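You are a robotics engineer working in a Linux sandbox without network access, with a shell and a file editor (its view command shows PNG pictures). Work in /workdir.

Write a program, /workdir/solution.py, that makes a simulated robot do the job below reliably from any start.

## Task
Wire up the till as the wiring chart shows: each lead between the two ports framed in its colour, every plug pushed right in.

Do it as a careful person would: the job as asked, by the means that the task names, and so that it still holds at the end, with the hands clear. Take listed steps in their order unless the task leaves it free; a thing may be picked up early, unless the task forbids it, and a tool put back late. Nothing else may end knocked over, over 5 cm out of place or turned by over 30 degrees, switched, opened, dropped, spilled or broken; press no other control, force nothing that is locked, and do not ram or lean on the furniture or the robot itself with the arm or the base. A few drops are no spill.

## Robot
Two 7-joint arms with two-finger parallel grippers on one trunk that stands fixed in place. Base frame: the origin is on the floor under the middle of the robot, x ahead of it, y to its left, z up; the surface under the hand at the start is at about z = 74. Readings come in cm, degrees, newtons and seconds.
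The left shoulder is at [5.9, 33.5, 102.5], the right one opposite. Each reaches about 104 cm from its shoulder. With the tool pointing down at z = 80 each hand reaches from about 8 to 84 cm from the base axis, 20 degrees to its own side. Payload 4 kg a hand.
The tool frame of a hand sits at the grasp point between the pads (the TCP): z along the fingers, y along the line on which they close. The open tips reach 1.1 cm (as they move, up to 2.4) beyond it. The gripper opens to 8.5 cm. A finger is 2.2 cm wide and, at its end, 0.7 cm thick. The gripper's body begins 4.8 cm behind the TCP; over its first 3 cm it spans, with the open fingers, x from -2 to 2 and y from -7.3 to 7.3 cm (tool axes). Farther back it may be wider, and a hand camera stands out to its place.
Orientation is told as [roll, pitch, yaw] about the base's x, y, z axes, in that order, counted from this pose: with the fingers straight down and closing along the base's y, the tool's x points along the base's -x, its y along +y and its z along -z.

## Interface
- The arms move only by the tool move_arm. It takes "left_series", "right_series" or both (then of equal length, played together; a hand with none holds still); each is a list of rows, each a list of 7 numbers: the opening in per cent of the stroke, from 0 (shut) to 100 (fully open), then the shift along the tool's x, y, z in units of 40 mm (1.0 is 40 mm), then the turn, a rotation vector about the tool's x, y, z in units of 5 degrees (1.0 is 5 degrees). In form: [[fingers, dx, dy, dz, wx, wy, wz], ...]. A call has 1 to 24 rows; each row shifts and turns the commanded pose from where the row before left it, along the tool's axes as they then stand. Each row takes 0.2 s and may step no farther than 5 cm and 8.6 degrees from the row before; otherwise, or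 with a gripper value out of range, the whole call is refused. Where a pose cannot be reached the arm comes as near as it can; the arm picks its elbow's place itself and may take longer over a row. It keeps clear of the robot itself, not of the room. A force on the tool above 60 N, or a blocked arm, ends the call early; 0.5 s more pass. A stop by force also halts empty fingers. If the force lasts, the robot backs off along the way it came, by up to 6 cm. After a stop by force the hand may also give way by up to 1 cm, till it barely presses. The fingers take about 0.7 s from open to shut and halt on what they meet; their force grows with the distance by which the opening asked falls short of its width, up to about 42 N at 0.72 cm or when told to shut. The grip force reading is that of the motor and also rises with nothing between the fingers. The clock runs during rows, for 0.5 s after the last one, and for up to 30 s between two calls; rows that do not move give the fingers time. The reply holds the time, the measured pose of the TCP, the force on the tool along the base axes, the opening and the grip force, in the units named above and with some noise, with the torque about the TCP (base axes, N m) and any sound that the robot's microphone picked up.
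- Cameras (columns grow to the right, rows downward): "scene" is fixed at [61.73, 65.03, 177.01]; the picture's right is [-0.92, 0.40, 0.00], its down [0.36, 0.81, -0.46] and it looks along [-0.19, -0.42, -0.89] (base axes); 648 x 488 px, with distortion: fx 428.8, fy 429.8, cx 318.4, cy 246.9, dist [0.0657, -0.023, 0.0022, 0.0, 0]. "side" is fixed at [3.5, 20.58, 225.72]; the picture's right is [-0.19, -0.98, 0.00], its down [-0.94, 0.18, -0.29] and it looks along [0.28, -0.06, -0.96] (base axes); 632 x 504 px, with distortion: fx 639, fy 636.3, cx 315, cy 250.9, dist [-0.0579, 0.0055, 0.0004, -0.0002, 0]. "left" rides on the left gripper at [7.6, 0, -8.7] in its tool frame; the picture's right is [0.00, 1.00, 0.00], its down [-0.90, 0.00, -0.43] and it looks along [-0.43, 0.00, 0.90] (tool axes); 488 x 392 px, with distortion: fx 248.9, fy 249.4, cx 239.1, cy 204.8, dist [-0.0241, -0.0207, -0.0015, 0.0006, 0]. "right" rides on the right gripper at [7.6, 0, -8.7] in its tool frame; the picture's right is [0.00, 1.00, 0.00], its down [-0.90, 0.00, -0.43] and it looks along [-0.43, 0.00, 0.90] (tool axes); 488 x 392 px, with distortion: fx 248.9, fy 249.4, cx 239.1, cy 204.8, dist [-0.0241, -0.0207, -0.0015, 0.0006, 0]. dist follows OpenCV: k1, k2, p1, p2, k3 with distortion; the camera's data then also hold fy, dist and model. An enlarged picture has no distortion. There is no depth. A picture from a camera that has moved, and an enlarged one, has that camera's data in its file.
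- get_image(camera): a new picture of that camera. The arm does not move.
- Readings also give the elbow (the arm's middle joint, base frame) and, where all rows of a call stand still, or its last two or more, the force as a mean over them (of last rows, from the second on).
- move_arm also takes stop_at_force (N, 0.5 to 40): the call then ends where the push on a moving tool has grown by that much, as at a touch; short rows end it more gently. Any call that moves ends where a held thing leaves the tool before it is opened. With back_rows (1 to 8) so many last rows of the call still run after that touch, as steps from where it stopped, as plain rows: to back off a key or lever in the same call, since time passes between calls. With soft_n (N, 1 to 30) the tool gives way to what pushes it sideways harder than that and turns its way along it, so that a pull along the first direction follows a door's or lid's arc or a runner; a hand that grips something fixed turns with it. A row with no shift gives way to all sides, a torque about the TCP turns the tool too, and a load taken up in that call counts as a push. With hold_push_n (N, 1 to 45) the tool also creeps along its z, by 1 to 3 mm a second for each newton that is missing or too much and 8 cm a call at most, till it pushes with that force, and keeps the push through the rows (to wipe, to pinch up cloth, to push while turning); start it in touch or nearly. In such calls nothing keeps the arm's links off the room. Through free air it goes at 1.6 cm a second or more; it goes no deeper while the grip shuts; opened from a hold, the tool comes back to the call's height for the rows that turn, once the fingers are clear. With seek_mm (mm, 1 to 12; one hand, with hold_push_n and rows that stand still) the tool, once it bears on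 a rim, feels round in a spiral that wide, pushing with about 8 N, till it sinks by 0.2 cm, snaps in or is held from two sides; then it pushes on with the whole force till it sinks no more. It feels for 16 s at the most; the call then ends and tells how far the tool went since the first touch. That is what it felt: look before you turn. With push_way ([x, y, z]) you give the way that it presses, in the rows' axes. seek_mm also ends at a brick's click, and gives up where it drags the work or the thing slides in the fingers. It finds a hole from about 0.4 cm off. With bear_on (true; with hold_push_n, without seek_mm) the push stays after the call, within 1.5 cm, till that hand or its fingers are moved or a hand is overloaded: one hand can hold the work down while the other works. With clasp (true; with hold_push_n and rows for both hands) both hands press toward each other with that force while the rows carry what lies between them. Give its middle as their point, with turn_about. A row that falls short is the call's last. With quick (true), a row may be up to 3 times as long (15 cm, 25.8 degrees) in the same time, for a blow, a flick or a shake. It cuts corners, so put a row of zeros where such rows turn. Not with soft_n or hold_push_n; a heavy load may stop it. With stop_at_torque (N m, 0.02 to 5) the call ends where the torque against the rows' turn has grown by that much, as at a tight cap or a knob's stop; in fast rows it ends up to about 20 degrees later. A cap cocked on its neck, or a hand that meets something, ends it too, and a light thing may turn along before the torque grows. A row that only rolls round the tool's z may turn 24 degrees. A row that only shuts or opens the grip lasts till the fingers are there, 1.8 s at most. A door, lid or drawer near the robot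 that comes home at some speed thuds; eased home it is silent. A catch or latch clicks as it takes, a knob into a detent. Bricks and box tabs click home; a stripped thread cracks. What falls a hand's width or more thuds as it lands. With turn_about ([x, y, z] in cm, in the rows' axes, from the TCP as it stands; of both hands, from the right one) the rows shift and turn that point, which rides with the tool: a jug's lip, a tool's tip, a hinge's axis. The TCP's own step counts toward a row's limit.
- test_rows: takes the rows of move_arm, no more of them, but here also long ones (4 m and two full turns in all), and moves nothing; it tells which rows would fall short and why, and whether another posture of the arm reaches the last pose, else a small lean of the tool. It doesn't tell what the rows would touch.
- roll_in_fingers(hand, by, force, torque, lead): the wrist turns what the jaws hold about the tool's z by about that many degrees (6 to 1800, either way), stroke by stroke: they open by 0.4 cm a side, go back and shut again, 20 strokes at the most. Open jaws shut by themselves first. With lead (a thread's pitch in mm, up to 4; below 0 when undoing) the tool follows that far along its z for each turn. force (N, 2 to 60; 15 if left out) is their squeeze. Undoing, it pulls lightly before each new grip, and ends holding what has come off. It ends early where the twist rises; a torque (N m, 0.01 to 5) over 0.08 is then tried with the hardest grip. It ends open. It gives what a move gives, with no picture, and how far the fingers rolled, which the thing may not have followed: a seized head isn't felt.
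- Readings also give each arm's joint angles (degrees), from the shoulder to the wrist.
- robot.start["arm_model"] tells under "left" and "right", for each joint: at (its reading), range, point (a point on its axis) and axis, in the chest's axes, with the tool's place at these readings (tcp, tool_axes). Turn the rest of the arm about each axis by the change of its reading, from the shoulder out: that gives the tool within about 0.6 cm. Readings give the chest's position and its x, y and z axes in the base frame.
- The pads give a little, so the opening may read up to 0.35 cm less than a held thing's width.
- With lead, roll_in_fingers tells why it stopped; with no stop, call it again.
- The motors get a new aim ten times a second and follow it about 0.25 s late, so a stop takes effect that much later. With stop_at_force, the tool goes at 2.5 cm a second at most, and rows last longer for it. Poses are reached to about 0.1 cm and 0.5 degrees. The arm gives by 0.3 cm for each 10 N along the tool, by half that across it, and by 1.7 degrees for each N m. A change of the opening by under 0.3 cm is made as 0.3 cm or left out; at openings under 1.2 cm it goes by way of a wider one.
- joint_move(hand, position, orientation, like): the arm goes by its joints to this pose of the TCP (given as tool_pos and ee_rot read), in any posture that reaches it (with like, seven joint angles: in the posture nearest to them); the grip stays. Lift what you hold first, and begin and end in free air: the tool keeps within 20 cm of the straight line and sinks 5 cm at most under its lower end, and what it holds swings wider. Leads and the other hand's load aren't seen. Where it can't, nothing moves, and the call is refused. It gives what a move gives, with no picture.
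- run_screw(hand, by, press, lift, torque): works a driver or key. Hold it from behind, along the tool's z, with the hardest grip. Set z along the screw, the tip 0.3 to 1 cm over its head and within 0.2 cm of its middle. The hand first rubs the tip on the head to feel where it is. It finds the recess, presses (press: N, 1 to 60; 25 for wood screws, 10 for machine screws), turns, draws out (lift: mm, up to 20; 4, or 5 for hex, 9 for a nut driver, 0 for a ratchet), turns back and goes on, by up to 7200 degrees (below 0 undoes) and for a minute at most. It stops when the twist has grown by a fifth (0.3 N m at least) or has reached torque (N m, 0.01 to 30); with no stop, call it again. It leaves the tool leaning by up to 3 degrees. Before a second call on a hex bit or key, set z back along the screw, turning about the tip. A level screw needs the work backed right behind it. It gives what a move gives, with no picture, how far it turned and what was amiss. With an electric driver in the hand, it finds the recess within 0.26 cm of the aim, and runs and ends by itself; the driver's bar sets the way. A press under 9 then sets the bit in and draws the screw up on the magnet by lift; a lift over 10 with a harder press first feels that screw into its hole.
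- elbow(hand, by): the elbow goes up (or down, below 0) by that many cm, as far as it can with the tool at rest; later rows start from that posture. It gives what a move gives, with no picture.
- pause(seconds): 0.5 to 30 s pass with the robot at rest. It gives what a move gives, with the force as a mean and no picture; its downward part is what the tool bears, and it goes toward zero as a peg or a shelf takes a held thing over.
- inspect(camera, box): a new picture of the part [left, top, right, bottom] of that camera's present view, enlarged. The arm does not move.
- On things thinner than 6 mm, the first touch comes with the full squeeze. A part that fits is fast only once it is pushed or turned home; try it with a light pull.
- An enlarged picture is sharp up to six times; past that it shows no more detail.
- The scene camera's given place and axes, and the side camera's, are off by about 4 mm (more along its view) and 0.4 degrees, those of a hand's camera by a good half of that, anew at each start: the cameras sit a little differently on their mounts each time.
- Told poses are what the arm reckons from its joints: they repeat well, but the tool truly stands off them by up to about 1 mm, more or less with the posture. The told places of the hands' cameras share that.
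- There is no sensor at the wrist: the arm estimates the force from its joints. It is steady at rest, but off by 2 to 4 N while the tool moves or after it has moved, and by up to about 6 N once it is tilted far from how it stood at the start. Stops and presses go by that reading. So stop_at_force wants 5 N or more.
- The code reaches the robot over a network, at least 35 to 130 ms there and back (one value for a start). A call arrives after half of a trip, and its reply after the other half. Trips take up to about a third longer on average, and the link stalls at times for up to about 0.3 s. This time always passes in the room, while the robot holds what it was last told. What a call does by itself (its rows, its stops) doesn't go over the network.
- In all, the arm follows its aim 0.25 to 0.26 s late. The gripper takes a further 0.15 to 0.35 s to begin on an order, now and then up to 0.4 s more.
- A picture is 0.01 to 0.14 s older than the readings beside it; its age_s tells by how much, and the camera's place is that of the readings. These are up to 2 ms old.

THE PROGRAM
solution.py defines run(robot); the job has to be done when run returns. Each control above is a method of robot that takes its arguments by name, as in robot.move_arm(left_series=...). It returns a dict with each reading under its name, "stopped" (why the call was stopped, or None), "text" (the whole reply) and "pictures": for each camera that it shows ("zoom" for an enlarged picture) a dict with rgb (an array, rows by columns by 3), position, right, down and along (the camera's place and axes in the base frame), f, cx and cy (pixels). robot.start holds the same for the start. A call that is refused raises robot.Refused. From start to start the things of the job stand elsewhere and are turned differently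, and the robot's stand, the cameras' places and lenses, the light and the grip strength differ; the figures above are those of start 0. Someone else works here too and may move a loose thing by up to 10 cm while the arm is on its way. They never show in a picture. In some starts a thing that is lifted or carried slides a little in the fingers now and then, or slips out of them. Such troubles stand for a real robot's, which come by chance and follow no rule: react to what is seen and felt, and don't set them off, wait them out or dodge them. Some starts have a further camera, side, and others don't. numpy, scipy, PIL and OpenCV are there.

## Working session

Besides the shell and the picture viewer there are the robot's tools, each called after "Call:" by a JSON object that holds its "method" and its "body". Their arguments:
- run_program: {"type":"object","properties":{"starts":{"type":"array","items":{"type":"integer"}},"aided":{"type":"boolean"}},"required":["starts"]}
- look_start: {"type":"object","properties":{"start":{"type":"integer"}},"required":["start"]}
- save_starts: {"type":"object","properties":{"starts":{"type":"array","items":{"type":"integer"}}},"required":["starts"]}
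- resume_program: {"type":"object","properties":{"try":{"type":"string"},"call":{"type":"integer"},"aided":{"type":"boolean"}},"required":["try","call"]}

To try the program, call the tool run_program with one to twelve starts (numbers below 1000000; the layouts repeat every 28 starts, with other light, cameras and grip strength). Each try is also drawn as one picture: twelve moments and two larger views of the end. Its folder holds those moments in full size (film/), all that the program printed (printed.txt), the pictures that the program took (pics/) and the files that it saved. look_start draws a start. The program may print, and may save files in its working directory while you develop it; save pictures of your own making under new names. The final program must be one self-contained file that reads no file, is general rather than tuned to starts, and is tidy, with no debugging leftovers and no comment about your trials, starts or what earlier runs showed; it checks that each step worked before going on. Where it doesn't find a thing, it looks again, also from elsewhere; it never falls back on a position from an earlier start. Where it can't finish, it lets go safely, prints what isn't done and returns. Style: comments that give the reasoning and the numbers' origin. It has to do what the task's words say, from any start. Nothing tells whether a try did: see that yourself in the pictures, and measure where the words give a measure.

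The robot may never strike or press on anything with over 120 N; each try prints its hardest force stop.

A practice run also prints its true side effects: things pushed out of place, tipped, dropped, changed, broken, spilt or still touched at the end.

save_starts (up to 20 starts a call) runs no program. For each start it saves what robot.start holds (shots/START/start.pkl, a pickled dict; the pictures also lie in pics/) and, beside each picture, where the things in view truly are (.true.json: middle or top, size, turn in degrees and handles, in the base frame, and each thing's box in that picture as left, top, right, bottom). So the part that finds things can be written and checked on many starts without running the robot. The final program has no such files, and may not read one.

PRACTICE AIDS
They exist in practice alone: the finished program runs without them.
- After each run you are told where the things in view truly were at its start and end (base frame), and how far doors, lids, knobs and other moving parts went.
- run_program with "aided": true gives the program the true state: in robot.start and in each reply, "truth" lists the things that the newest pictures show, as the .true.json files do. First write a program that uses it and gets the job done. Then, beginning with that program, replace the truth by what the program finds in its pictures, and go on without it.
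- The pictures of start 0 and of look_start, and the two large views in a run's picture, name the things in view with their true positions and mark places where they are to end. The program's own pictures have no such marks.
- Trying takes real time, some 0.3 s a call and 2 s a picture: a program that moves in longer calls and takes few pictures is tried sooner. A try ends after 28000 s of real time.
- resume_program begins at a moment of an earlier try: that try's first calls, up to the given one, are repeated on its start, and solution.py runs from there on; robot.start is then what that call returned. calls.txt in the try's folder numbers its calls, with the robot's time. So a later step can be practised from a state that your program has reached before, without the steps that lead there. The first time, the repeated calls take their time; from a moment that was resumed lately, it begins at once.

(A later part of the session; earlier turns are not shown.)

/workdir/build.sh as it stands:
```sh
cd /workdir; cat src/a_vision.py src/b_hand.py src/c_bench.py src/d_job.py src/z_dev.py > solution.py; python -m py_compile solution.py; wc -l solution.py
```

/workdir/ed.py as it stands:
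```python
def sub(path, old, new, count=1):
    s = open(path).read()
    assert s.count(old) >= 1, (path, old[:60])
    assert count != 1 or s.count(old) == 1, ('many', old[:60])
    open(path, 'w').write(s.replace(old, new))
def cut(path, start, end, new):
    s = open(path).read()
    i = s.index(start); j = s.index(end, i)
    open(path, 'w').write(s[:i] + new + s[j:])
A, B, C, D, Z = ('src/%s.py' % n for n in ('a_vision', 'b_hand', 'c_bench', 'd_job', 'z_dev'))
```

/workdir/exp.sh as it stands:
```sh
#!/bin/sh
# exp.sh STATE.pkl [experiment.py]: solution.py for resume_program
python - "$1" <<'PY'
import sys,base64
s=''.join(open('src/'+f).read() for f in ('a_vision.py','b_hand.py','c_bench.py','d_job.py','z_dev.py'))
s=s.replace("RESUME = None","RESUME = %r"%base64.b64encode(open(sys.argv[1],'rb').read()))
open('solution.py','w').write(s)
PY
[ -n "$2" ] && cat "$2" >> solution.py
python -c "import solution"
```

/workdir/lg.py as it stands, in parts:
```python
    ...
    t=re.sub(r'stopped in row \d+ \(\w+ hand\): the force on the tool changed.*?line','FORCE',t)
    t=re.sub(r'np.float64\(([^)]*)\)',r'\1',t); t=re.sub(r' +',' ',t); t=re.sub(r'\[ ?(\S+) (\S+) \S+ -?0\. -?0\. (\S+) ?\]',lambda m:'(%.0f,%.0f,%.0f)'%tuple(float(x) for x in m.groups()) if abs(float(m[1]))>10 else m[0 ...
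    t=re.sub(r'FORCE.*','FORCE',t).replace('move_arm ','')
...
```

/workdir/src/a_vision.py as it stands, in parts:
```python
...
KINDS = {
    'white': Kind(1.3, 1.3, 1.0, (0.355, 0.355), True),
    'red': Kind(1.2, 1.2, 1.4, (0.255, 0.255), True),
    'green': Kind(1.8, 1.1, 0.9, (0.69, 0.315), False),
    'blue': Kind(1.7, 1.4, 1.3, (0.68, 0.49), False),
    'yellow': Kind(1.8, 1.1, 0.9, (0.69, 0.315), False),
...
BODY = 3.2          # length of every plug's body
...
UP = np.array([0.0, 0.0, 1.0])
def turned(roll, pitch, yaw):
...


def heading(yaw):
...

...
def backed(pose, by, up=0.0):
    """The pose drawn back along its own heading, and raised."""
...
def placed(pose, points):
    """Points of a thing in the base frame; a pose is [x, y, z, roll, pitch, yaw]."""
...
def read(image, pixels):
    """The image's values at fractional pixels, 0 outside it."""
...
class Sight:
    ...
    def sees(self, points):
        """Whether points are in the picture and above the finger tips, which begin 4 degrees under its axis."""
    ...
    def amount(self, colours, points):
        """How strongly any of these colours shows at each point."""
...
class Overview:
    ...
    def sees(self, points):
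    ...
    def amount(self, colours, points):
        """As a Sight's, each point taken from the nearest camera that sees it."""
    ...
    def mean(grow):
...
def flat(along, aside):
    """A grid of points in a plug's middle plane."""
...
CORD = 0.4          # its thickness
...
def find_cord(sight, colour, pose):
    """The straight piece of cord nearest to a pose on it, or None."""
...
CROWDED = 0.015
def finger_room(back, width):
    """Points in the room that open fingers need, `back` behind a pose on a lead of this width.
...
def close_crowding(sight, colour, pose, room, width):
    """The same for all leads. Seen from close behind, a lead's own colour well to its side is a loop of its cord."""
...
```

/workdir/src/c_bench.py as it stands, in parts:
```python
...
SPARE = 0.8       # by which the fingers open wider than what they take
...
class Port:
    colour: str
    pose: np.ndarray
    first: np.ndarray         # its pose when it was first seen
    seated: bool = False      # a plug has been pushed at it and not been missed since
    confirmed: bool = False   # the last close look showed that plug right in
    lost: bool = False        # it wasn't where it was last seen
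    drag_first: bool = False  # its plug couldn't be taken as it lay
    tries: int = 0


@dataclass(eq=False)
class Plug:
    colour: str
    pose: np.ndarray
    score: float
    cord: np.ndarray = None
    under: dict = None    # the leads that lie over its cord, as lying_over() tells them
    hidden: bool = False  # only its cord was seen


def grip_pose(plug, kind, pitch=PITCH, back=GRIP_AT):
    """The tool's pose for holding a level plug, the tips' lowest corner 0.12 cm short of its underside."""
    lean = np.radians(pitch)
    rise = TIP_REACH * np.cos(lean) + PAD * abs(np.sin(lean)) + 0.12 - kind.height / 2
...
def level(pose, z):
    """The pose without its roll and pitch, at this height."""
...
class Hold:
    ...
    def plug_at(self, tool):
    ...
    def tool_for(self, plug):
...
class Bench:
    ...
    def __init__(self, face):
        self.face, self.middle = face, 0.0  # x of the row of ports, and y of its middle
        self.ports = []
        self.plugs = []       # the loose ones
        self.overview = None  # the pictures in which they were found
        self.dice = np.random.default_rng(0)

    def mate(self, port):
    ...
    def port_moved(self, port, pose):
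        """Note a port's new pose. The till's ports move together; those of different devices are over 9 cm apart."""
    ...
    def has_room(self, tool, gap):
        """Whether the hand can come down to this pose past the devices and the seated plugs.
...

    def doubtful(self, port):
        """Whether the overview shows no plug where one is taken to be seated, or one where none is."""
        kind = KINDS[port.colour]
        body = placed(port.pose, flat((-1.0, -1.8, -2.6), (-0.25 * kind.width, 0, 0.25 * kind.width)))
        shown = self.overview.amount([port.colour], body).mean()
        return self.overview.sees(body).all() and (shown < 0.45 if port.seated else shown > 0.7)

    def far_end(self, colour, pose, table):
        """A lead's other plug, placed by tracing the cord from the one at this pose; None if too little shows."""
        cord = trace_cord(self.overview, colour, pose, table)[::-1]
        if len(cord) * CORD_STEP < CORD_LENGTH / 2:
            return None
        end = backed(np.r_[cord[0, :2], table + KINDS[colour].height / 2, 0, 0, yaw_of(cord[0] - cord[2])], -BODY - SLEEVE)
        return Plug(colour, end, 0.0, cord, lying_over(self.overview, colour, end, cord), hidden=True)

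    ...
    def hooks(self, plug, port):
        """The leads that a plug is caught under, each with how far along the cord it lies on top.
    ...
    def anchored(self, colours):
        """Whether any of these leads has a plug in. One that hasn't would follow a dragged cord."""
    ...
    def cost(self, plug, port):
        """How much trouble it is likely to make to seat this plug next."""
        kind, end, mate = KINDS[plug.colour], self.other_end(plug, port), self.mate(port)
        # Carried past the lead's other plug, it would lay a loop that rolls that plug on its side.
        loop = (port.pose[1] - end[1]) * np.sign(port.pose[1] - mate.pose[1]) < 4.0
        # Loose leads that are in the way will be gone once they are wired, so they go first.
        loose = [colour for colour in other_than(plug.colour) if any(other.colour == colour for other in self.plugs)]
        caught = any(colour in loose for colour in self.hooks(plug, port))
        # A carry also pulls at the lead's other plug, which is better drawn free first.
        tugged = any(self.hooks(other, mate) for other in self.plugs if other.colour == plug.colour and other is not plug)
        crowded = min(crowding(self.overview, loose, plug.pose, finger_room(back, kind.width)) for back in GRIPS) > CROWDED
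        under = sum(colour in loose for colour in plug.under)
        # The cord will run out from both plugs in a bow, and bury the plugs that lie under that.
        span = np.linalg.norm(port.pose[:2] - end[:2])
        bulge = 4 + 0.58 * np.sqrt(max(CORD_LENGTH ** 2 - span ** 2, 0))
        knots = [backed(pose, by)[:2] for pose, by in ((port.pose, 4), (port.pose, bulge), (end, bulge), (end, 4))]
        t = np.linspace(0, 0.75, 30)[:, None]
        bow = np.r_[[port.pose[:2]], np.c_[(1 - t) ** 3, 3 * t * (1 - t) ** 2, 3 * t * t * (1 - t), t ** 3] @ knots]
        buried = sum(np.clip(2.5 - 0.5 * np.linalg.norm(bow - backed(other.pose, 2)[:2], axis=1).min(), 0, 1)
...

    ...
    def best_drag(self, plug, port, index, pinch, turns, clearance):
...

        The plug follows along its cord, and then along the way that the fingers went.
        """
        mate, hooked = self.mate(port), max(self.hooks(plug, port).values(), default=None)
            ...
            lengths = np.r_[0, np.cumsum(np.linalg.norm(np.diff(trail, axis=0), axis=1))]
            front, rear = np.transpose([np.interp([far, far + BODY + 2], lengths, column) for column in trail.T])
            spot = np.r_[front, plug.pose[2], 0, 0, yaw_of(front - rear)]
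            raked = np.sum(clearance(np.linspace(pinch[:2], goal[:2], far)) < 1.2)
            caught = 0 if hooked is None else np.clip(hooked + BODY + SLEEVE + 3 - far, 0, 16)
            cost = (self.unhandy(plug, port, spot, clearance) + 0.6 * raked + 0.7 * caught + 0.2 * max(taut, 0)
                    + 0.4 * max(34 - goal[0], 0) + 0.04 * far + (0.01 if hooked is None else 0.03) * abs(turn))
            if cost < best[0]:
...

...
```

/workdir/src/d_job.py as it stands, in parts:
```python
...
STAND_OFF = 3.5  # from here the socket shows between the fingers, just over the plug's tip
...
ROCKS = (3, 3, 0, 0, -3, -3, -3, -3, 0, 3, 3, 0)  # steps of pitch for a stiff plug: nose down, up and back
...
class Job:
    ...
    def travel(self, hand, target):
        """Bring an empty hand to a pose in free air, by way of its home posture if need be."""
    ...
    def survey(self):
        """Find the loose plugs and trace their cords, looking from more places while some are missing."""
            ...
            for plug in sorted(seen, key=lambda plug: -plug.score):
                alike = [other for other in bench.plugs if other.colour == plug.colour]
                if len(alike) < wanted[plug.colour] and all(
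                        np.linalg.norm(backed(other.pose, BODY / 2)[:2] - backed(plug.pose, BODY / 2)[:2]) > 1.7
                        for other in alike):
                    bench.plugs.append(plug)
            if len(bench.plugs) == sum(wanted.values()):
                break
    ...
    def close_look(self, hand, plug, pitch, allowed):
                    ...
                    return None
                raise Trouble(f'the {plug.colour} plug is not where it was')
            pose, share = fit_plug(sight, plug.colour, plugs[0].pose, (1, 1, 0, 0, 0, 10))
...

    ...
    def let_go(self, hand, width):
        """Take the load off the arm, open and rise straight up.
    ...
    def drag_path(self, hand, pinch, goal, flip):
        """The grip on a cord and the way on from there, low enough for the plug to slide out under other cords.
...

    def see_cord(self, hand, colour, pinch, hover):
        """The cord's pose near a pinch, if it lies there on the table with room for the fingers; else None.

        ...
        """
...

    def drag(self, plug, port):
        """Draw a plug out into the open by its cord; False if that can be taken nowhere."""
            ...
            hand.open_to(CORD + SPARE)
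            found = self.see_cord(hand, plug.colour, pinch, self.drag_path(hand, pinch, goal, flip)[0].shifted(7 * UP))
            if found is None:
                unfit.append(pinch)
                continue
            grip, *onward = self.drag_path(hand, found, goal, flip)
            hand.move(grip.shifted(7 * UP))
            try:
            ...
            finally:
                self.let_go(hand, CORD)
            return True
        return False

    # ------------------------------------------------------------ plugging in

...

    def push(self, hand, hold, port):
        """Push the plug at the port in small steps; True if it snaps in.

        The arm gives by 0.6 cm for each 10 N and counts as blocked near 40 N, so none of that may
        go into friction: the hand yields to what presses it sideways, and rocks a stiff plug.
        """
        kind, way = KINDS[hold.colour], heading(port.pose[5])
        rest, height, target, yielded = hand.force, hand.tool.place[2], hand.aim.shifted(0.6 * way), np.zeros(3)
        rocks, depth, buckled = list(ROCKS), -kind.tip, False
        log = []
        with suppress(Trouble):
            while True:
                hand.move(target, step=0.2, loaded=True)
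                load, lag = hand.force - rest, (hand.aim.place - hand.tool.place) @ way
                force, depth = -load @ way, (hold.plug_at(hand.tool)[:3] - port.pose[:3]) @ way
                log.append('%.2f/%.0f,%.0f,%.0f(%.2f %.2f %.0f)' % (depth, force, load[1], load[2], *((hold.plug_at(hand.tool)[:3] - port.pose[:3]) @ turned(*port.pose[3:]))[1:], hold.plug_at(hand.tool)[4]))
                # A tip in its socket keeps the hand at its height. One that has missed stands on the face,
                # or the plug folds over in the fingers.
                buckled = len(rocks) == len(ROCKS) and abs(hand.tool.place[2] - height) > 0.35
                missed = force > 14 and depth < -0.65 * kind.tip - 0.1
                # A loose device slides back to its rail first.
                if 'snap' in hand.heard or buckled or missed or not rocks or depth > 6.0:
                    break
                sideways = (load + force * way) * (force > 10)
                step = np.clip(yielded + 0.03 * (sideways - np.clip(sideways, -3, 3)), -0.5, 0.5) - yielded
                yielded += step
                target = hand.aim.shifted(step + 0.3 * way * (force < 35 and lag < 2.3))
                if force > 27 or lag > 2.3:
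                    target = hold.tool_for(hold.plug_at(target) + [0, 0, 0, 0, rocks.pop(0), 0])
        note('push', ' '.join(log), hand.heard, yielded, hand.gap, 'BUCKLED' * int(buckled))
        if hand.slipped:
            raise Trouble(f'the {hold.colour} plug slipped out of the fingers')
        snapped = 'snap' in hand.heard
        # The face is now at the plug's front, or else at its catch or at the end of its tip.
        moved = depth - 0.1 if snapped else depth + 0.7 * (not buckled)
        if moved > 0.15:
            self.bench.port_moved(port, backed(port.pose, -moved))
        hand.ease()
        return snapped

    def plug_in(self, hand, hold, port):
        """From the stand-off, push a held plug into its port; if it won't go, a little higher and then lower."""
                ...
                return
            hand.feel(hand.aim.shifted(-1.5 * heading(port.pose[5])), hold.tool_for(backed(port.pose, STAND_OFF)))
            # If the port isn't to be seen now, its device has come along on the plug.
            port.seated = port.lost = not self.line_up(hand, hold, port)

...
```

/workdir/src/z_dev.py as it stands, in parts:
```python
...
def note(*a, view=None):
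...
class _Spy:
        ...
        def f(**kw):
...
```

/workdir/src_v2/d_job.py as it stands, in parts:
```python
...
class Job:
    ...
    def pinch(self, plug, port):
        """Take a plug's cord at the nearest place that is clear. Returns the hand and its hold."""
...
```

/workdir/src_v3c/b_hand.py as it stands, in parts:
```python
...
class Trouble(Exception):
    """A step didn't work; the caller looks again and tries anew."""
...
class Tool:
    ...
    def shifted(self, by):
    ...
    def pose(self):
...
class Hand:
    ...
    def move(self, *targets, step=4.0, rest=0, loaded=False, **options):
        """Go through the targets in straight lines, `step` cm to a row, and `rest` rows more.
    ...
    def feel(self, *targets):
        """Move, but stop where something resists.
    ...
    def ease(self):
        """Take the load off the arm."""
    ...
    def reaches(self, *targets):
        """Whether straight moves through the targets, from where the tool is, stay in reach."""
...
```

View /workdir/view/a.png

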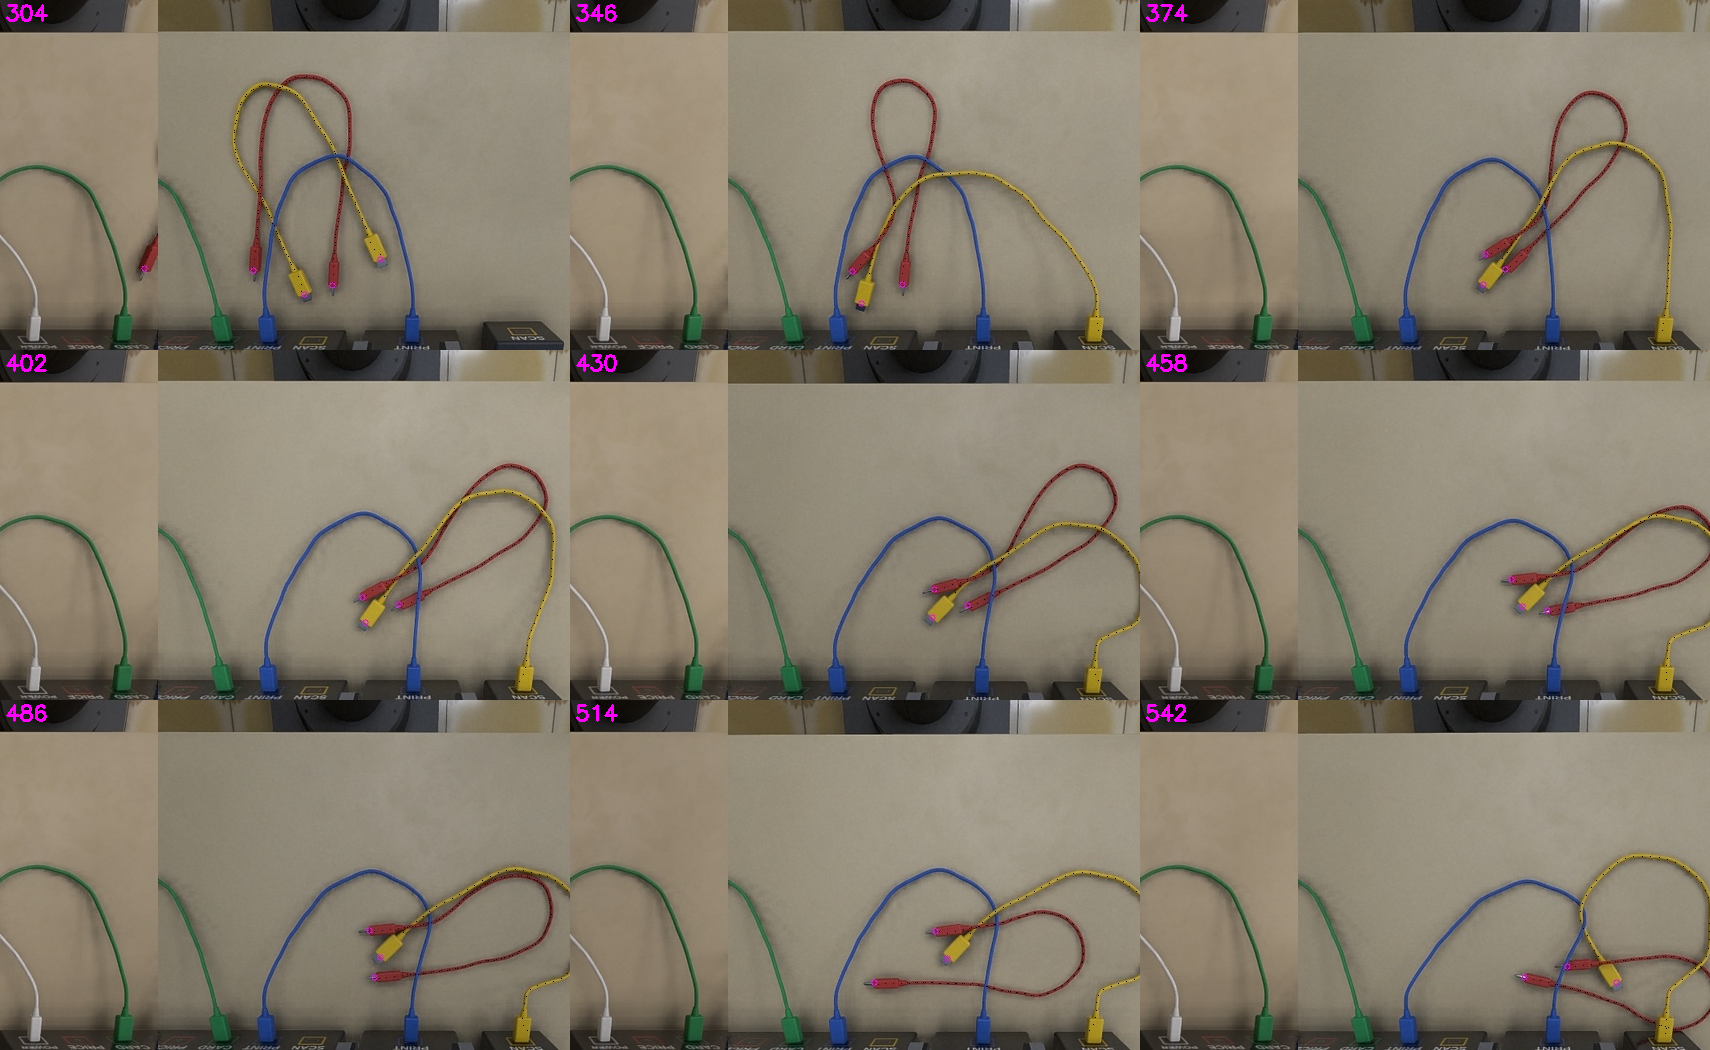

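```bash
cd /workdir && awk -F'[][]' '$2>=571 && $2<=623' runs/026_start10/log.txt | cut -c1-140 | tail -12; sed -n 608,617p runs/026_start10/calls.txt | tr '\n' ';'; echo; awk -F'[][]' '$2>=440 && $2<=700' runs/026_start5/log.txt | grep -E "costs|==|seat port|grasp|pinched" | cut -c1-150 | head -36; python - <<'E'
import cv2,re,numpy as np
ims=[]
for r,cs in (('026_start10',(571,954)),('026_start5',(450,485,523,554))):
  L=[(int(m[1]),int(m[2])) for m in re.finditer(r'\[(\d+)\] survey.*#(\d+)',open(f'runs/{r}/log.txt').read())]
  for c in cs:
    c,n=min(L,key=lambda t:abs(t[0]-c))
    im=cv2.imread(f'runs/{r}/n%03d.jpg'%n); im=im[:,488:] if r.endswith('10') else im[:,:488]; im=im.copy(); cv2.putText(im,r[4:]+' '+str(c),(5,20),0,.7,(255,0,255),2); ims.append(im)
cv2.imwrite('view/a.png',np.concatenate([np.concatenate(ims[i:i+3],1) for i in (0,3)]))
E
```

```text
[580] parallax 0.90 
[586] pinch left [ 55.18  33.74  74.33   0.     0.   -33.67] [ 54.5   32.72  74.33   0.     0.   -36.67] 0.00  #82
[589] parallax 0.70 
[595] pinch left [ 52.67  35.37  74.29   0.     0.   -25.  ] [ 52.08  34.12  74.29   0.     0.   -16.  ] 0.00  #83
[598] parallax 0.66 
[604] pinch left [ 45.53  37.55  74.28   0.     0.   -16.67] [45.05 35.96 74.28  0.    0.   -7.67] 0.00  #84
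[607] parallax 0.82 
[613] pinch left [ 49.78  36.15  74.28   0.     0.   -11.  ] [ 49.54  34.91  74.28   0.     0.   -14.  ] 0.08  #85
[617] TROUBLE the left arm fell short 
[623] survey 2 r(55,19,-60|1.1|19) y(66,31,-6|1.2|34) r(42,31,-30|1.1|7)  #86
[623] costs r19:29.3y r31:45.3y y31:15.9 
[623] == drag yellow [65.94 30.72 74.42  0.    0.   -6.  ] hidden False hooks {} grips 0 first False 
608 730.9 s test_rows;609 731.7 s move_arm;610 731.7 s test_rows;611 733.1 s move_arm;612 735.9 s move_arm;613 736.0 s inspect;614 736.1 s test_rows;615 737.7 s move_arm;616 741.4 s joint_move;617 744.2 s move_arm;
[446] seat port 1 [ 0.14 -0.02  0.    0.    0.    0.17] 0.83  #76
[452] costs g-15:-1.0wr 
[453] == green ('right', -12.0, True) [ 58.12 -15.22  74.57   0.     0.   -18.  ] [ 61.42 -15.65  78.09   0.     0.     0.18] 
[467] grasp green 1.70 0.60 gap 1.80 [ 0.6 -0.7  0.8] dz 0.08 [-0.06  0.04 -0.01] covered 0.178  #80
[485] costs g-16:-1.0wr 
[486] == green ('right', -12.0, True) [ 55.81 -15.97  74.57   0.     0.   -24.  ] [ 61.42 -15.65  78.09   0.     0.     0.18] 
[500] grasp green 2.00 2.40 gap 1.80 [-0.4 -0.2  0.9] dz 0.05 [-0.5   0.05  0.  ] covered 0.306  #83
[524] costs g-18:-0.4wr 
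[524] == drag green [ 55.94 -17.76  74.48   0.     0.   -36.  ] hidden False hooks {} grips 12 first True 
[539] pinched 0.27 [-0.7  1.5  2.6] goal [ 33.66   5.44  74.22   0.     0.   -55.67] 
[554] == doubtful white [ 61.43 -35.37  78.02   0.     0.   -26.33] True 
[559] seat port 1 [ -0.19   2.38   0.     0.     0.   -10.94] 0.83  #87
[563] seat port 1 [ 0.02  0.03  0.    0.    0.   -0.21] 0.85  #88
[563] == doubtful red [ 61.55 -25.36  78.02   0.     0.     0.05] True 
[568] seat port 1 [ -2.23   3.06   0.     0.     0.   -34.91] 0.81  #90
[572] seat port 1 [ 0.03  0.07  0.    0.    0.   -0.11] 0.85  #91
[572] == mend red False True 
[576] grasp red 2.30 None gap 1.21 [-1.5 -1.   1.6] dz -0.28 [0.45 0.01 0.04] covered 0.000  #93
[585] seat port 1 [-0.49  0.02  0.    0.    0.   -2.33] 0.88  #94
[591] costs g-15:1.0wr 
[592] == green ('right', -12.0, True) [ 50.34 -15.27  74.57   0.     0.   -54.  ] [ 61.42 -15.65  78.09   0.     0.     0.18] 
[606] grasp green 1.70 -1.80 gap 1.80 [-0.7  0.1  5.3] dz -0.14 [0.13 0.07 0.01] covered 0.000  #98
[632] seat port 1 [ 0.15 -0.1   0.    0.    0.    0.29] 0.79  #101
[637] seat port 1 [-0.   -0.01  0.    0.    0.   -0.13] 0.85  #103
[642] seat port 1 [-0.03  1.15  0.    0.    0.   -4.86] 0.85  #105
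[647] seat port 1 [ 0.01 -0.02  0.    0.    0.    0.05] 0.79  #107
[652] seat port 1 [ 0.01  0.03  0.    0.    0.   -0.11] 0.85  #109
[659] seat port 1 [-0.01 -0.02  0.    0.    0.    0.06] 0.88  #111
[666] seat port 0 [ 0.02 -0.07  0.    0.    0.    0.18] 0.79  #113
[671] seat port 1 [ 0.   -0.01  0.    0.    0.    0.1 ] 0.81  #115
[676] seat port 1 [0.06 0.   0.   0.   0.   0.17] 0.79  #117
[681] seat port 0 [-0.03  0.01  0.    0.    0.   -0.03] 0.79  #119
[686] seat port 1 [-0.01  0.02  0.    0.    0.   -0.05] 0.79  #121
```

View /workdir/view/a.png

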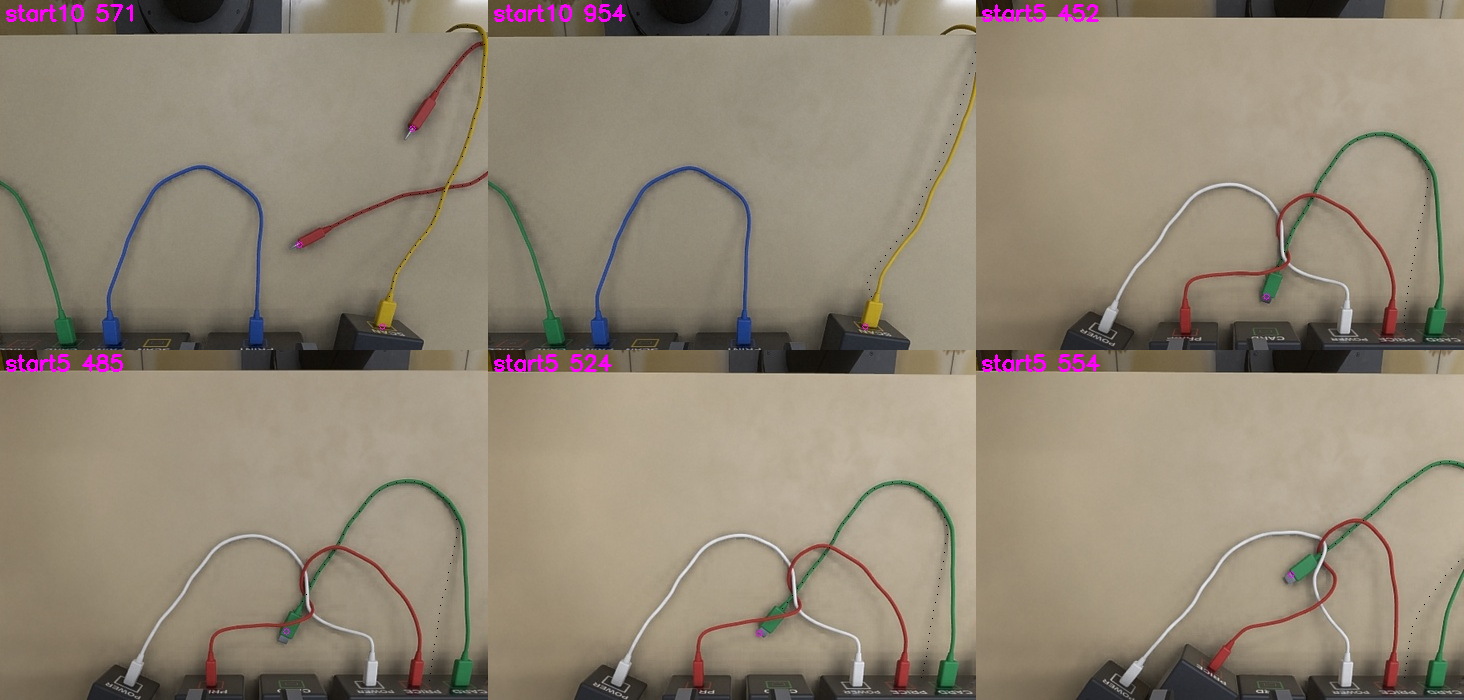

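```bash
cd /workdir && grep "port white" runs/026_start5/log.txt | head -3 | cut -c1-100; cat > p3.py <<'E'
from ed import *
# doubtful
cut(C, "    def doubtful(self, port):", "    def far_end(", '''    def doubtful(self, port):
        """Whether the overview shows no plug where one is taken to be seated, or one where none is.

        A loose plug right by a seated one of its colour may be that very plug, moved with its device.
        """
        if port.seated and any(plug.colour == port.colour and not plug.hidden
                               and np.linalg.norm(plug.pose[:2] - port.pose[:2]) < 6.0 for plug in self.plugs):
            return True
        kind = KINDS[port.colour]
        body = placed(port.pose, flat((-1.0, -1.8, -2.6), (-0.25 * kind.width, 0, 0.25 * kind.width)))
        shown = self.overview.amount([port.colour], body).mean()
        return self.overview.sees(body).all() and (shown < 0.45 if port.seated else shown > 0.7)

''')
sub(C, "        self.overview = None  # the pictures in which they were found\n",
       "        self.overview = None  # the pictures in which they were found\n        self.mirages = []     # plugs that a close look didn't bear out\n")
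sub(D, '''                alike = [other for other in bench.plugs if other.colour == plug.colour]
                if len(alike) < wanted[plug.colour] and all(
                        np.linalg.norm(backed(other.pose, BODY / 2)[:2] - backed(plug.pose, BODY / 2)[:2]) > 1.7
                        for other in alike):
                    bench.plugs.append(plug)
''', '''                if (sum(other.colour == plug.colour for other in bench.plugs) < wanted[plug.colour]
                        and not any(plug.same_as(other) for other in bench.plugs + bench.mirages)):
                    bench.plugs.append(plug)
''')
sub(C, '''    hidden: bool = False  # only its cord was seen
''', '''    hidden: bool = False  # only its cord was seen

    def same_as(self, other):
        middles = [backed(plug.pose, BODY / 2)[:2] for plug in (self, other)]
        return self.colour == other.colour and np.linalg.norm(np.subtract(*middles)) < 1.7
''')
sub(D, '''                raise Trouble(f'the {plug.colour} plug is not where it was')''', '''                self.bench.mirages.append(plug)
                raise Trouble(f'the {plug.colour} plug is not where it was')''')
# caught
sub(C, '''        caught = any(colour in loose for colour in self.hooks(plug, port))
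''', '''        # One with both ends loose would moreover follow a drag.
        caught = max((1.0 if self.anchored([colour]) else 1.25 for colour in self.hooks(plug, port) if colour in loose),
                     default=0.0)
''')
# pinch lenience
cut(D, "    def see_cord(", "    def drag(self", '''    def see_cord(self, hand, colour, pinch, hover, lenience):
        """The cord's pose near a pinch, if it lies there on the table with room for the fingers; else None.

        A cord taken in the air may leave its plug hanging on the fingers. From 5 cm aside and
        18 cm up, one that is 1.2 cm too high seems to lie 0.35 cm off. `lenience` widens both limits.
        """
        self.travel(hand, hover)
        sight = hand.sight(pinch[:3], 1.8)
        found = find_cord(sight, colour, pinch)
        note('pinch', hand.name, pinch, found, found is not None and close_crowding(sight, colour, found, finger_room(0, CORD), CORD), view=sight.view)
        if found is None or close_crowding(sight, colour, found, finger_room(0, CORD), CORD) > CROWDED * lenience ** 2:
            return None
        for aside in (heading(found[5] + 90), heading(found[5] - 90)):
            second = hover.shifted(5 * aside)
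            if self.bench.has_room(second, CORD + SPARE) and hand.reaches(second):
                hand.move(second, rest=1)
                again = find_cord(hand.sight(found[:3], 1.8), colour, found)
                note('parallax', again is not None and (found - again)[:3] @ aside)
                return found if again is not None and abs((again - found)[:3] @ aside) < 0.35 * lenience else None
        return None

''')
sub(D, '''            found = self.see_cord(hand, plug.colour, pinch, self.drag_path(hand, pinch, goal, flip)[0].shifted(7 * UP))
''', '''            hover, found = self.drag_path(hand, pinch, goal, flip)[0].shifted(7 * UP), None
            with suppress(Trouble):
                found = self.see_cord(hand, plug.colour, pinch, hover, min(1 + 0.4 * port.baulked, 3.0))
''')
sub(D, '''                self.let_go(hand, CORD)
            return True
        return False
''', '''                self.let_go(hand, CORD)
            return True
        port.baulked += 1
        return False
''')
sub(D, '''            grip, *onward = self.drag_path(hand, found, goal, flip)
''', '''            port.baulked = 0
            grip, *onward = self.drag_path(hand, found, goal, flip)
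''')
sub(C, '''    tries: int = 0
''', '''    tries: int = 0
    baulked: int = 0          # how often in a row no place was found to take its plug's cord
''')
# push
cut(D, "    def push(", "    def plug_in(", '''    def push(self, hand, hold, port):
        """Push the plug at the port in small steps; True if it snaps in.

        The arm gives by 0.6 cm for each 10 N and counts as blocked near 40 N, so none of that may
        go into friction: the hand yields to what presses it sideways, and rocks a stiff plug.
        """
        kind, axes = KINDS[hold.colour], turned(*port.pose[3:])
        way, rest, height = axes[:, 0], hand.force, hand.tool.place[2]
        target, yielded, swivel = hand.aim.shifted(0.6 * way), np.zeros(3), 0.0
        rocks, depth, buckled = list(ROCKS), -kind.tip, False
        log = []
        with suppress(Trouble):
            while True:
                hand.move(target, step=0.2, loaded=True)
                load, lag = hand.force - rest, (hand.aim.place - hand.tool.place) @ way
                force, (depth, aside, _) = -load @ way, (hold.plug_at(hand.tool)[:3] - port.pose[:3]) @ axes
                log.append('%.2f/%.0f,%.0f,%.0f(%.2f %.2f %.0f)' % (depth, force, load[1], load[2], *((hold.plug_at(hand.tool)[:3] - port.pose[:3]) @ turned(*port.pose[3:]))[1:], hold.plug_at(hand.tool)[4]))
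                # A tip in its socket keeps the hand at its height. One that has missed stands on the face,
                # or the plug folds over in the fingers.
                buckled = len(rocks) == len(ROCKS) and abs(hand.tool.place[2] - height) > 0.35
                missed = force > 14 and depth < -0.65 * kind.tip - 0.1
                # A loose device slides back to its rail first.
                if 'snap' in hand.heard or buckled or missed or not rocks or depth > 6.0:
                    break
                sideways = (load + force * way) * (force > 10)
                step = np.clip(yielded + 0.03 * (sideways - np.clip(sideways, -3, 3)), -0.5, 0.5) - yielded
                yielded += step
                # There it turns square about a rear corner, which takes the port 0.12 cm aside for each degree.
                turn = np.clip(-8.5 * (aside - np.clip(aside, -0.12, 0.12)), -10, 10) - swivel
                swivel += turn
                rock = rocks.pop(0) if force > 27 or lag > 2.3 else 0
                target = hand.aim.shifted(step + 0.3 * way * (force < 35 and lag < 2.3))
                target = hold.tool_for(hold.plug_at(target) + [0, 0, 0, 0, rock, turn])
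        note('push', ' '.join(log), hand.heard, yielded, 'swivel', swivel, hand.gap, 'BUCKLED' * int(buckled))
        if hand.slipped:
            raise Trouble(f'the {hold.colour} plug slipped out of the fingers')
        snapped = 'snap' in hand.heard
        # The face is now at the plug's front, or else at its catch or at the end of its tip.
        gap = -0.1 if snapped or buckled else 0.7
        if depth + gap > 0.15:
            self.bench.port_moved(port, backed(level(hold.plug_at(hand.tool), port.pose[2]), -gap))
        hand.ease()
        return snapped

''')
sub(D, '''            hand.feel(hand.aim.shifted(-1.5 * heading(port.pose[5])), hold.tool_for(backed(port.pose, STAND_OFF)))
            # If the port isn't to be seen now, its device has come along on the plug.
''', '''            # Where the hand is held back, or the port isn't to be seen then, its device has come along on the plug.
            port.lost = True
            hand.feel(hand.aim.shifted(-1.5 * heading(port.pose[5])), hold.tool_for(backed(port.pose, STAND_OFF)))
''')
E
python p3.py && sh build.sh && python undef.py | tail -1; ls runs/026_start19/*.pkl | head -12 | tr '\n' ' '; sed -n 212,216p runs/026_start19/calls.txt; sh exp.sh runs/026_start19/state0214.pkl
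```

```text
[14] port white [ 59.6  -34.21  78.16   0.     0.   -26.83] 1.00  #3
[15] port white [61.49 -6.18 78.    0.    0.    0.06] 1.00  #4
1957 solution.py
unused globals []
runs/026_start19/state0036.pkl runs/026_start19/state0079.pkl runs/026_start19/state0124.pkl runs/026_start19/state0170.pkl runs/026_start19/state0214.pkl runs/026_start19/state0275.pkl runs/026_start19/state0317.pkl runs/026_start19/state0328.pkl runs/026_start19/state0372.pkl runs/026_start19/state0414.pkl runs/026_start19/state0461.pkl runs/026_start19/state0567.pkl 212 252.7 s test_rows
213 253.5 s move_arm
214 253.5 s inspect
215 253.8 s test_rows
216 254.7 s move_arm
```

Call:
{"method": "resume_program", "body": {"try": "026_start19", "call": 213}}

```text
start 19: the program ran to its end; ended at 1290 s after 963 calls; force stops 0; side effects: none; picture: runs/027_start19/film.png
truly, at the start (base frame, cm): yellow lead middle [28.0, 5.8, 74.3]; yellow plug middle [41.5, 4.0, 74.5], turned -76.0 degrees; yellow plug middle [39.1, 13.7, 74.5], turned -76.0 degrees; blue lead middle [26.8, 30.4, 74.3]; blue plug middle [36.0, 20.1, 74.7], turned -117.0 degrees; blue plug middle [40.5, 29.1, 74.7], turned -117.0 degrees; green lead middle [29.5, -19.3, 74.4]; green plug middle [42.9, -19.4, 74.5], turned -111.0 degrees; green plug middle [39.6, -28.5, 74.5], turned -112.0 degrees; red lead middle [30.8, -9.8, 74.4]; red plug middle [42.7, -2.4, 74.6], turned -77.0 degrees; red plug middle [44.3, -12.3, 74.6], turned -79.0 degrees; white lead middle [30.5, -47.7, 74.3]; white plug middle [39.8, -37.8, 74.6], turned -65.0 degrees; white plug middle [44.1, -46.9, 74.6], turned -65.0 degrees; receipt printer middle [57.2, 18.0, 79.9], turned -94.0 degrees
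truly, at the end (base frame, cm): yellow lead middle [38.6, 17.8, 75.8]; yellow plug middle [49.9, 6.0, 77.9], turned -90.0 degrees; yellow plug middle [49.7, 30.4, 78.0], turned -86.0 degrees; blue lead middle [39.3, 14.2, 76.3]; blue plug middle [50.1, 0.6, 78.0], turned -92.0 degrees; blue plug middle [49.2, 20.1, 78.0], turned -101.0 degrees; green lead middle [38.7, -13.9, 75.6]; green plug middle [49.9, -5.0, 78.0], turned -89.0 degrees; green plug middle [49.9, -25.5, 77.9], turned -90.0 degrees; red lead middle [39.0, -22.2, 75.8]; red plug middle [50.1, -10.5, 78.0], turned -90.0 degrees; red plug middle [50.2, -35.1, 78.0], turned -91.0 degrees; white lead middle [39.4, -30.3, 75.9]; white plug middle [49.8, -16.1, 78.0], turned -88.0 degrees; white plug middle [49.9, -44.8, 77.9], turned -93.0 degrees; receipt printer middle [57.2, 18.8, 79.9], turned -99.0 degrees
All ten plugs were seen to be right in.
```

```bash
cd /workdir; grep -E "push|==|TROUBLE|pinched|parallax|gap port" runs/027_start19/log.txt | sed -E 's/np.float64//g' | cut -c1-130 | head -70; grep push runs/027_start19/log.txt | head -2 | cut -c1-900
```

```text
[7] == blue ('left', -12.0, True) [45.   31.7  74.55  0.    0.   36.  ] [50.65 18.48 77.96  0.    0.   -4.55] 
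[26] gap port [ 0.06 -0.04  0.    0.    0.   -0.14] 1.00  #5
[40] push -1.08/0,1,2(-0.02 0.05 0) -0.92/5,1,5(0.03 0.05 -0) -0.84/8,0,4(0.03 0.05 0) -0.54/9,1,5(0.03 0.05 0) -0.13/7,0,3(0.04 0
[56] == green ('right', -12.0, True) [ 41.27 -29.44  74.54   0.     0.   -24.  ] [ 51.36 -25.53  78.15   0.     0.     0.2 ] 
[70] gap port [ 0.02  0.05  0.    0.    0.   -0.06] 1.00  #12
[82] push -0.71/3,-1,0(0.01 0.02 0) -0.53/5,-1,0(0.01 0.00 -0) -0.39/8,-1,2(0.03 -0.00 0) -0.31/13,-2,4(0.02 0.01 0) -0.24/17,-2,4
[100] == green ('right', -12.0, True) [ 44.57 -19.99  74.54   0.     0.   -24.  ] [51.58 -5.07 77.85  0.    0.   -0.54] 
[114] gap port [-0.15  0.08  0.    0.    0.    0.37] 1.00  #19
[125] push -0.74/3,-0,1(0.02 -0.06 -0) -0.63/7,-1,2(0.04 -0.04 0) -0.60/10,-1,3(0.04 -0.03 0) -0.52/14,-2,5(0.03 -0.02 1) -0.37/16
[141] == white ('right', -12.0, True) [ 41.78 -37.14  74.64   0.     0.    18.  ] [ 51.52 -15.99  77.99   0.     0.    -0.04] 
[155] gap port [-0.17  0.01  0.    0.    0.    0.  ] 1.00  #26
[164] push -0.79/3,-0,1(0.01 0.04 -0) -0.65/7,-1,3(0.03 -0.02 0) -0.50/9,-1,3(-0.01 0.01 0) -0.42/13,-1,4(0.00 0.01 0) -0.10/13,-0
[179] == drag red [49.52 -1.14 74.59  0.    0.   24.  ] hidden False hooks {} grips 0 first False 
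[198] parallax -0.02 
[202] pinched 0.32 [1.4 0.1 0.5] goal [  33.88    3.35   74.19    0.      0.   -123.  ] 
[217] == drag red [50.42 -0.84 74.59  0.    0.   24.  ] hidden False hooks {} grips 0 first False 
[226] parallax -0.02 
[230] pinched 0.23 [-1.2 -2.4  5.4] goal [ 34.3    3.73  74.34   0.     0.   -25.33] 
[245] == drag red [50.27 -0.84 74.59  0.    0.   24.  ] hidden False hooks {} grips 0 first False 
[262] parallax -0.06 
[266] pinched 0.29 [1.2 0.2 1.5] goal [  34.72    4.62   74.19    0.      0.   -147.34] 
[281] == drag red [50.42 -0.69 74.59  0.    0.   24.  ] hidden False hooks {} grips 0 first False 
[292] parallax -0.06 
[296] pinched 0.29 [0.7 0.1 0.8] goal [  36.94    4.44   74.19    0.      0.   -145.  ] 
[331] == drag red [48.7  -2.19 74.45  0.    0.   30.  ] hidden False hooks {'blue': (26.700000000000003)} grips 0 first False 
[350] parallax -0.06 
[354] pinched 0.35 [-0.1  0.3  4.7] goal [  34.38    7.52   74.19    0.      0.   -105.18] 
[392] == red ('right', -12.0, True) [50.08 -4.45 74.45  0.    0.   12.  ] [ 51.38 -35.24  78.16   0.     0.    -0.07] 
[397] == drag red [50.08 -4.45 74.45  0.    0.   12.  ] hidden False hooks {'blue': (26.5), 'yellow': (27.8)} grips 2 first False 
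[414] parallax -0.06 
[418] pinched 0.32 [0.3 0.8 4.7] goal [  33.71    7.76   74.19    0.      0.   -104.34] 
[456] == red ('right', -20.0, True) [49.63 -4.6  74.45  0.    0.   12.  ] [ 51.38 -35.24  78.16   0.     0.    -0.07] 
[464] == drag red [49.67 -4.33 74.59  0.    0.    2.61] hidden False hooks {'blue': (24.8), 'yellow': (24.3)} grips 0 first False 
[475] parallax -0.06 
[479] pinched 0.32 [ 2.3 -1.3  3.3] goal [ 44.9   11.62  74.19   0.     0.   213.67] 
[514] == drag red [49.88 -4.14 74.45  0.    0.   18.  ] hidden False hooks {'blue': (21.900000000000002)} grips 0 first False 
[523] parallax -0.02 
[527] pinched 0.32 [0.9 0.5 4.1] goal [  44.42   10.99   74.19    0.      0.   -159.32] 
[562] == drag red [49.73 -4.14 74.45  0.    0.   18.  ] hidden False hooks {'blue': (19.6), 'yellow': (20.200000000000003)} grips 
[571] parallax -0.06 
[575] pinched 0.32 [ 1.4 -2.7  3. ] goal [  43.54   13.39   74.19    0.      0.   -117.33] 
[613] == red ('right', -12.0, True) [49.93 -4.45 74.45  0.    0.   12.  ] [ 51.38 -35.24  78.16   0.     0.    -0.07] 
[618] == drag red [49.93 -4.45 74.45  0.    0.   12.  ] hidden False hooks {'blue': (20.3), 'yellow': (20.6)} grips 2 first False 
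[629] parallax -0.06 
[633] pinched 0.32 [0.6 0.2 3.5] goal [  43.67   12.59   74.19    0.      0.   -134.67] 
[671] == red ('right', -20.0, True) [49.78 -4.6  74.45  0.    0.   12.  ] [ 51.38 -35.24  78.16   0.     0.    -0.07] 
[679] == drag red [49.9  -4.41 74.59  0.    0.    1.69] hidden False hooks {'blue': (19.1), 'yellow': (19.6)} grips 0 first False 
[690] parallax -0.06 
[694] pinched 0.32 [0.1 0.3 0.9] goal [ 42.14  24.7   74.19   0.     0.   -93.33] 
[709] == doubtful blue [51.47 18.08 77.85  0.    0.   -2.8 ] True 
[750] == red ('right', -4.0, True) [ 42.09  -2.6   74.45   0.     0.   -78.  ] [ 51.38 -35.24  78.16   0.     0.    -0.07] 
[769] gap port [ 0.02 -0.03  0.    0.    0.   -0.31] 0.86  #76
[791] push -1.20/2,-0,-1(-0.02 0.02 0) -1.04/6,0,2(-0.05 -0.01 0) -0.91/8,1,2(-0.02 -0.02 1) -0.83/12,1,4(-0.05 -0.03 1) -0.53/9,1
[806] == drag red [46.75  0.26 74.59  0.    0.   54.  ] hidden False hooks {} grips 0 first False 
[816] parallax 0.22 
[820] pinched 0.23 [1.2 1.2 1.8] goal [ 36.61 -22.08  74.19   0.     0.   113.  ] 
[835] == drag red [45.85 -1.54 74.45  0.    0.   54.  ] hidden False hooks {} grips 0 first False 
[846] parallax -0.06 
[850] pinched 0.32 [ 2.2 -0.2  3. ] goal [ 36.27 -20.17  74.38   0.     0.    69.67] 
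[868] == red ('right', -12.0, True) [ 40.9  -12.49  74.59   0.     0.    54.  ] [ 51.49 -10.51  77.99   0.     0.    -0.07] 
[882] gap port [-0.06  0.03  0.    0.    0.   -0.06] 0.86  #87
[894] push -1.16/1,-1,-1(0.00 0.00 -0) -0.92/3,-1,-0(0.02 -0.01 -0) -0.65/3,-0,-0(-0.00 -0.01 -0) -0.49/7,-1,0(0.00 -0.04 -0) -0.3
[40] push -1.08/0,1,2(-0.02 0.05 0) -0.92/5,1,5(0.03 0.05 -0) -0.84/8,0,4(0.03 0.05 0) -0.54/9,1,5(0.03 0.05 0) -0.13/7,0,3(0.04 0.05 0) -0.03/11,1,8(0.02 0.05 0) 0.01/14,-0,5(0.05 0.05 1) 0.39/12,1,3(-0.07 0.07 1) 0.56/14,-0,4(-0.27 0.04 1) heard: snap [0.  0.  0.2] swivel 0.00 1.68  
[82] push -0.71/3,-1,0(0.01 0.02 0) -0.53/5,-1,0(0.01 0.00 -0) -0.39/8,-1,2(0.03 -0.00 0) -0.31/13,-2,4(0.02 0.01 0) -0.24/17,-2,4(0.02 -0.00 1) 0.16/15,-2,2(0.01 -0.01 1) heard: snap [0.   0.   0.06] swivel 0.00 1.80  
```

```bash
cd /workdir && cat > t12.py <<'E'
import re,glob,numpy as np
vec=lambda s:np.array(s.split(),float)
R=[]
for d in sorted(glob.glob('runs/02[0-9]_*')):
    L=open(d+'/log.txt').read().splitlines(); st=None
    for l in L:
        m=re.match(r'\[\d+\] == drag (\w+) \[([^\]]*)\] hidden (\w+)',l)
        if m: st=dict(c=m[1],p=vec(m[2]),hid=m[3]=='True',ok=False,run=d[5:],call=l.split()[0])
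        if not st: continue
        m=re.match(r'\[\d+\] pinch \w+ (?:\d+ )?\[[^\]]*\] \[([^\]]*)\]',l)
        if m: st['q']=vec(m[1])
        m=re.search(r'goal \[([^\]]*)\]',l)
        if m: st['g']=vec(m[1])
        if 'pinched' in l: st['ok']=True
        if 'TROUBLE' in l: st['ok']=False
        if ' survey ' in l:
            if st['ok'] and not st['hid']:
                P=[np.array([float(a),float(b)]) for a,b in re.findall(st['c'][0]+r'\((-?\d+),(-?\d+),',l)]
                if P:
                    p,q,g=st['p'][:2],st['q'][:2],st['g'][:2]; n=np.linalg.norm
                    R.append((n(g-q),n(q-p),n(g-p)-n(q-p),min(n(x-p) for x in P),len(P)))
            st=None
R=np.array(R); R=R[R[:,4]==1]; print(len(R))
for k,nm in ((0,'far'),(2,'chord')): print(nm,'rms',np.sqrt(np.mean((np.maximum(R[:,k],0)-R[:,3])**2)),'corr',np.corrcoef(R[:,k],R[:,3])[0,1])
print(' '.join('%.0f/%.0f/%.0f>%.0f'%tuple(r[:4]) for r in R[np.argsort(R[:,1])]))
E
python t12.py
```

```text
75
far rms 6.021073601865564 corr 0.576461320620622
chord rms 5.347179558328165 corr 0.7041995122052768
6/5/6>5 5/6/5>5 7/6/7>8 7/6/7>7 5/6/5>5 9/7/8>10 5/7/5>5 5/7/5>5 9/8/8>8 9/8/9>8 13/8/13>13 9/8/9>9 9/8/9>9 9/8/9>9 13/8/13>12 7/8/4>7 11/9/11>15 9/9/9>9 11/9/11>11 11/9/11>10 11/9/11>11 9/9/9>9 15/9/15>15 5/9/4>8 5/10/4>5 11/10/11>11 11/10/11>11 13/10/13>12 13/10/13>13 7/10/4>7 11/11/11>12 11/11/11>11 13/11/12>21 7/11/7>7 13/11/12>21 11/11/11>12 13/11/13>13 13/11/13>13 13/12/11>20 25/12/24>32 15/12/15>15 15/13/15>15 23/14/22>22 13/15/13>13 5/15/3>3 17/15/17>19 7/17/7>8 5/17/2>4 17/17/17>19 5/17/-1>1 15/18/3>1 13/19/8>8 17/19/17>18 5/19/-2>0 5/20/5>6 5/20/-4>1 11/20/11>12 25/21/25>18 7/21/6>10 17/21/6>6 5/22/3>2 13/22/9>7 11/24/7>2 9/24/7>8 11/24/2>1 13/24/7>3 5/25/2>5 5/25/2>2 13/25/13>13 9/28/8>26 7/28/6>1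 7/29/7>3 7/29/4>3 5/30/4>2 7/32/7>43
```

```bash
cd /workdir && cat > p4.py <<'E'
from ed import *
sub(C, '''        The plug follows along its cord, and then along the way that the fingers went.
''', '''        The plug is pulled by as much as the fingers get farther from it. It follows along its
        cord, and then along the way that the fingers went.
''')
sub(C, '''            front, rear = np.transpose([np.interp([far, far + BODY + 2], lengths, column) for column in trail.T])
''', '''            pulled = max(np.linalg.norm(goal[:2] - plug.pose[:2]) - np.linalg.norm(pinch[:2] - plug.pose[:2]), 0)
            front, rear = np.transpose([np.interp([pulled, pulled + BODY + 2], lengths, column) for column in trail.T])
''')
sub(C, "SLEEVE + 3 - far, 0, 16)", "SLEEVE + 3 - pulled, 0, 16)")
sub(C, '''                    + 0.4 * max(34 - goal[0], 0) + 0.04 * far + (0.01''', '''                    + max(4 - pulled, 0) + 0.4 * max(34 - goal[0], 0) + 0.04 * far
                    + (0.01''')
E
python p4.py && sh build.sh && python undef.py | tail -1; cp -r src src_v3d
```

```text
1960 solution.py
unused globals []
```

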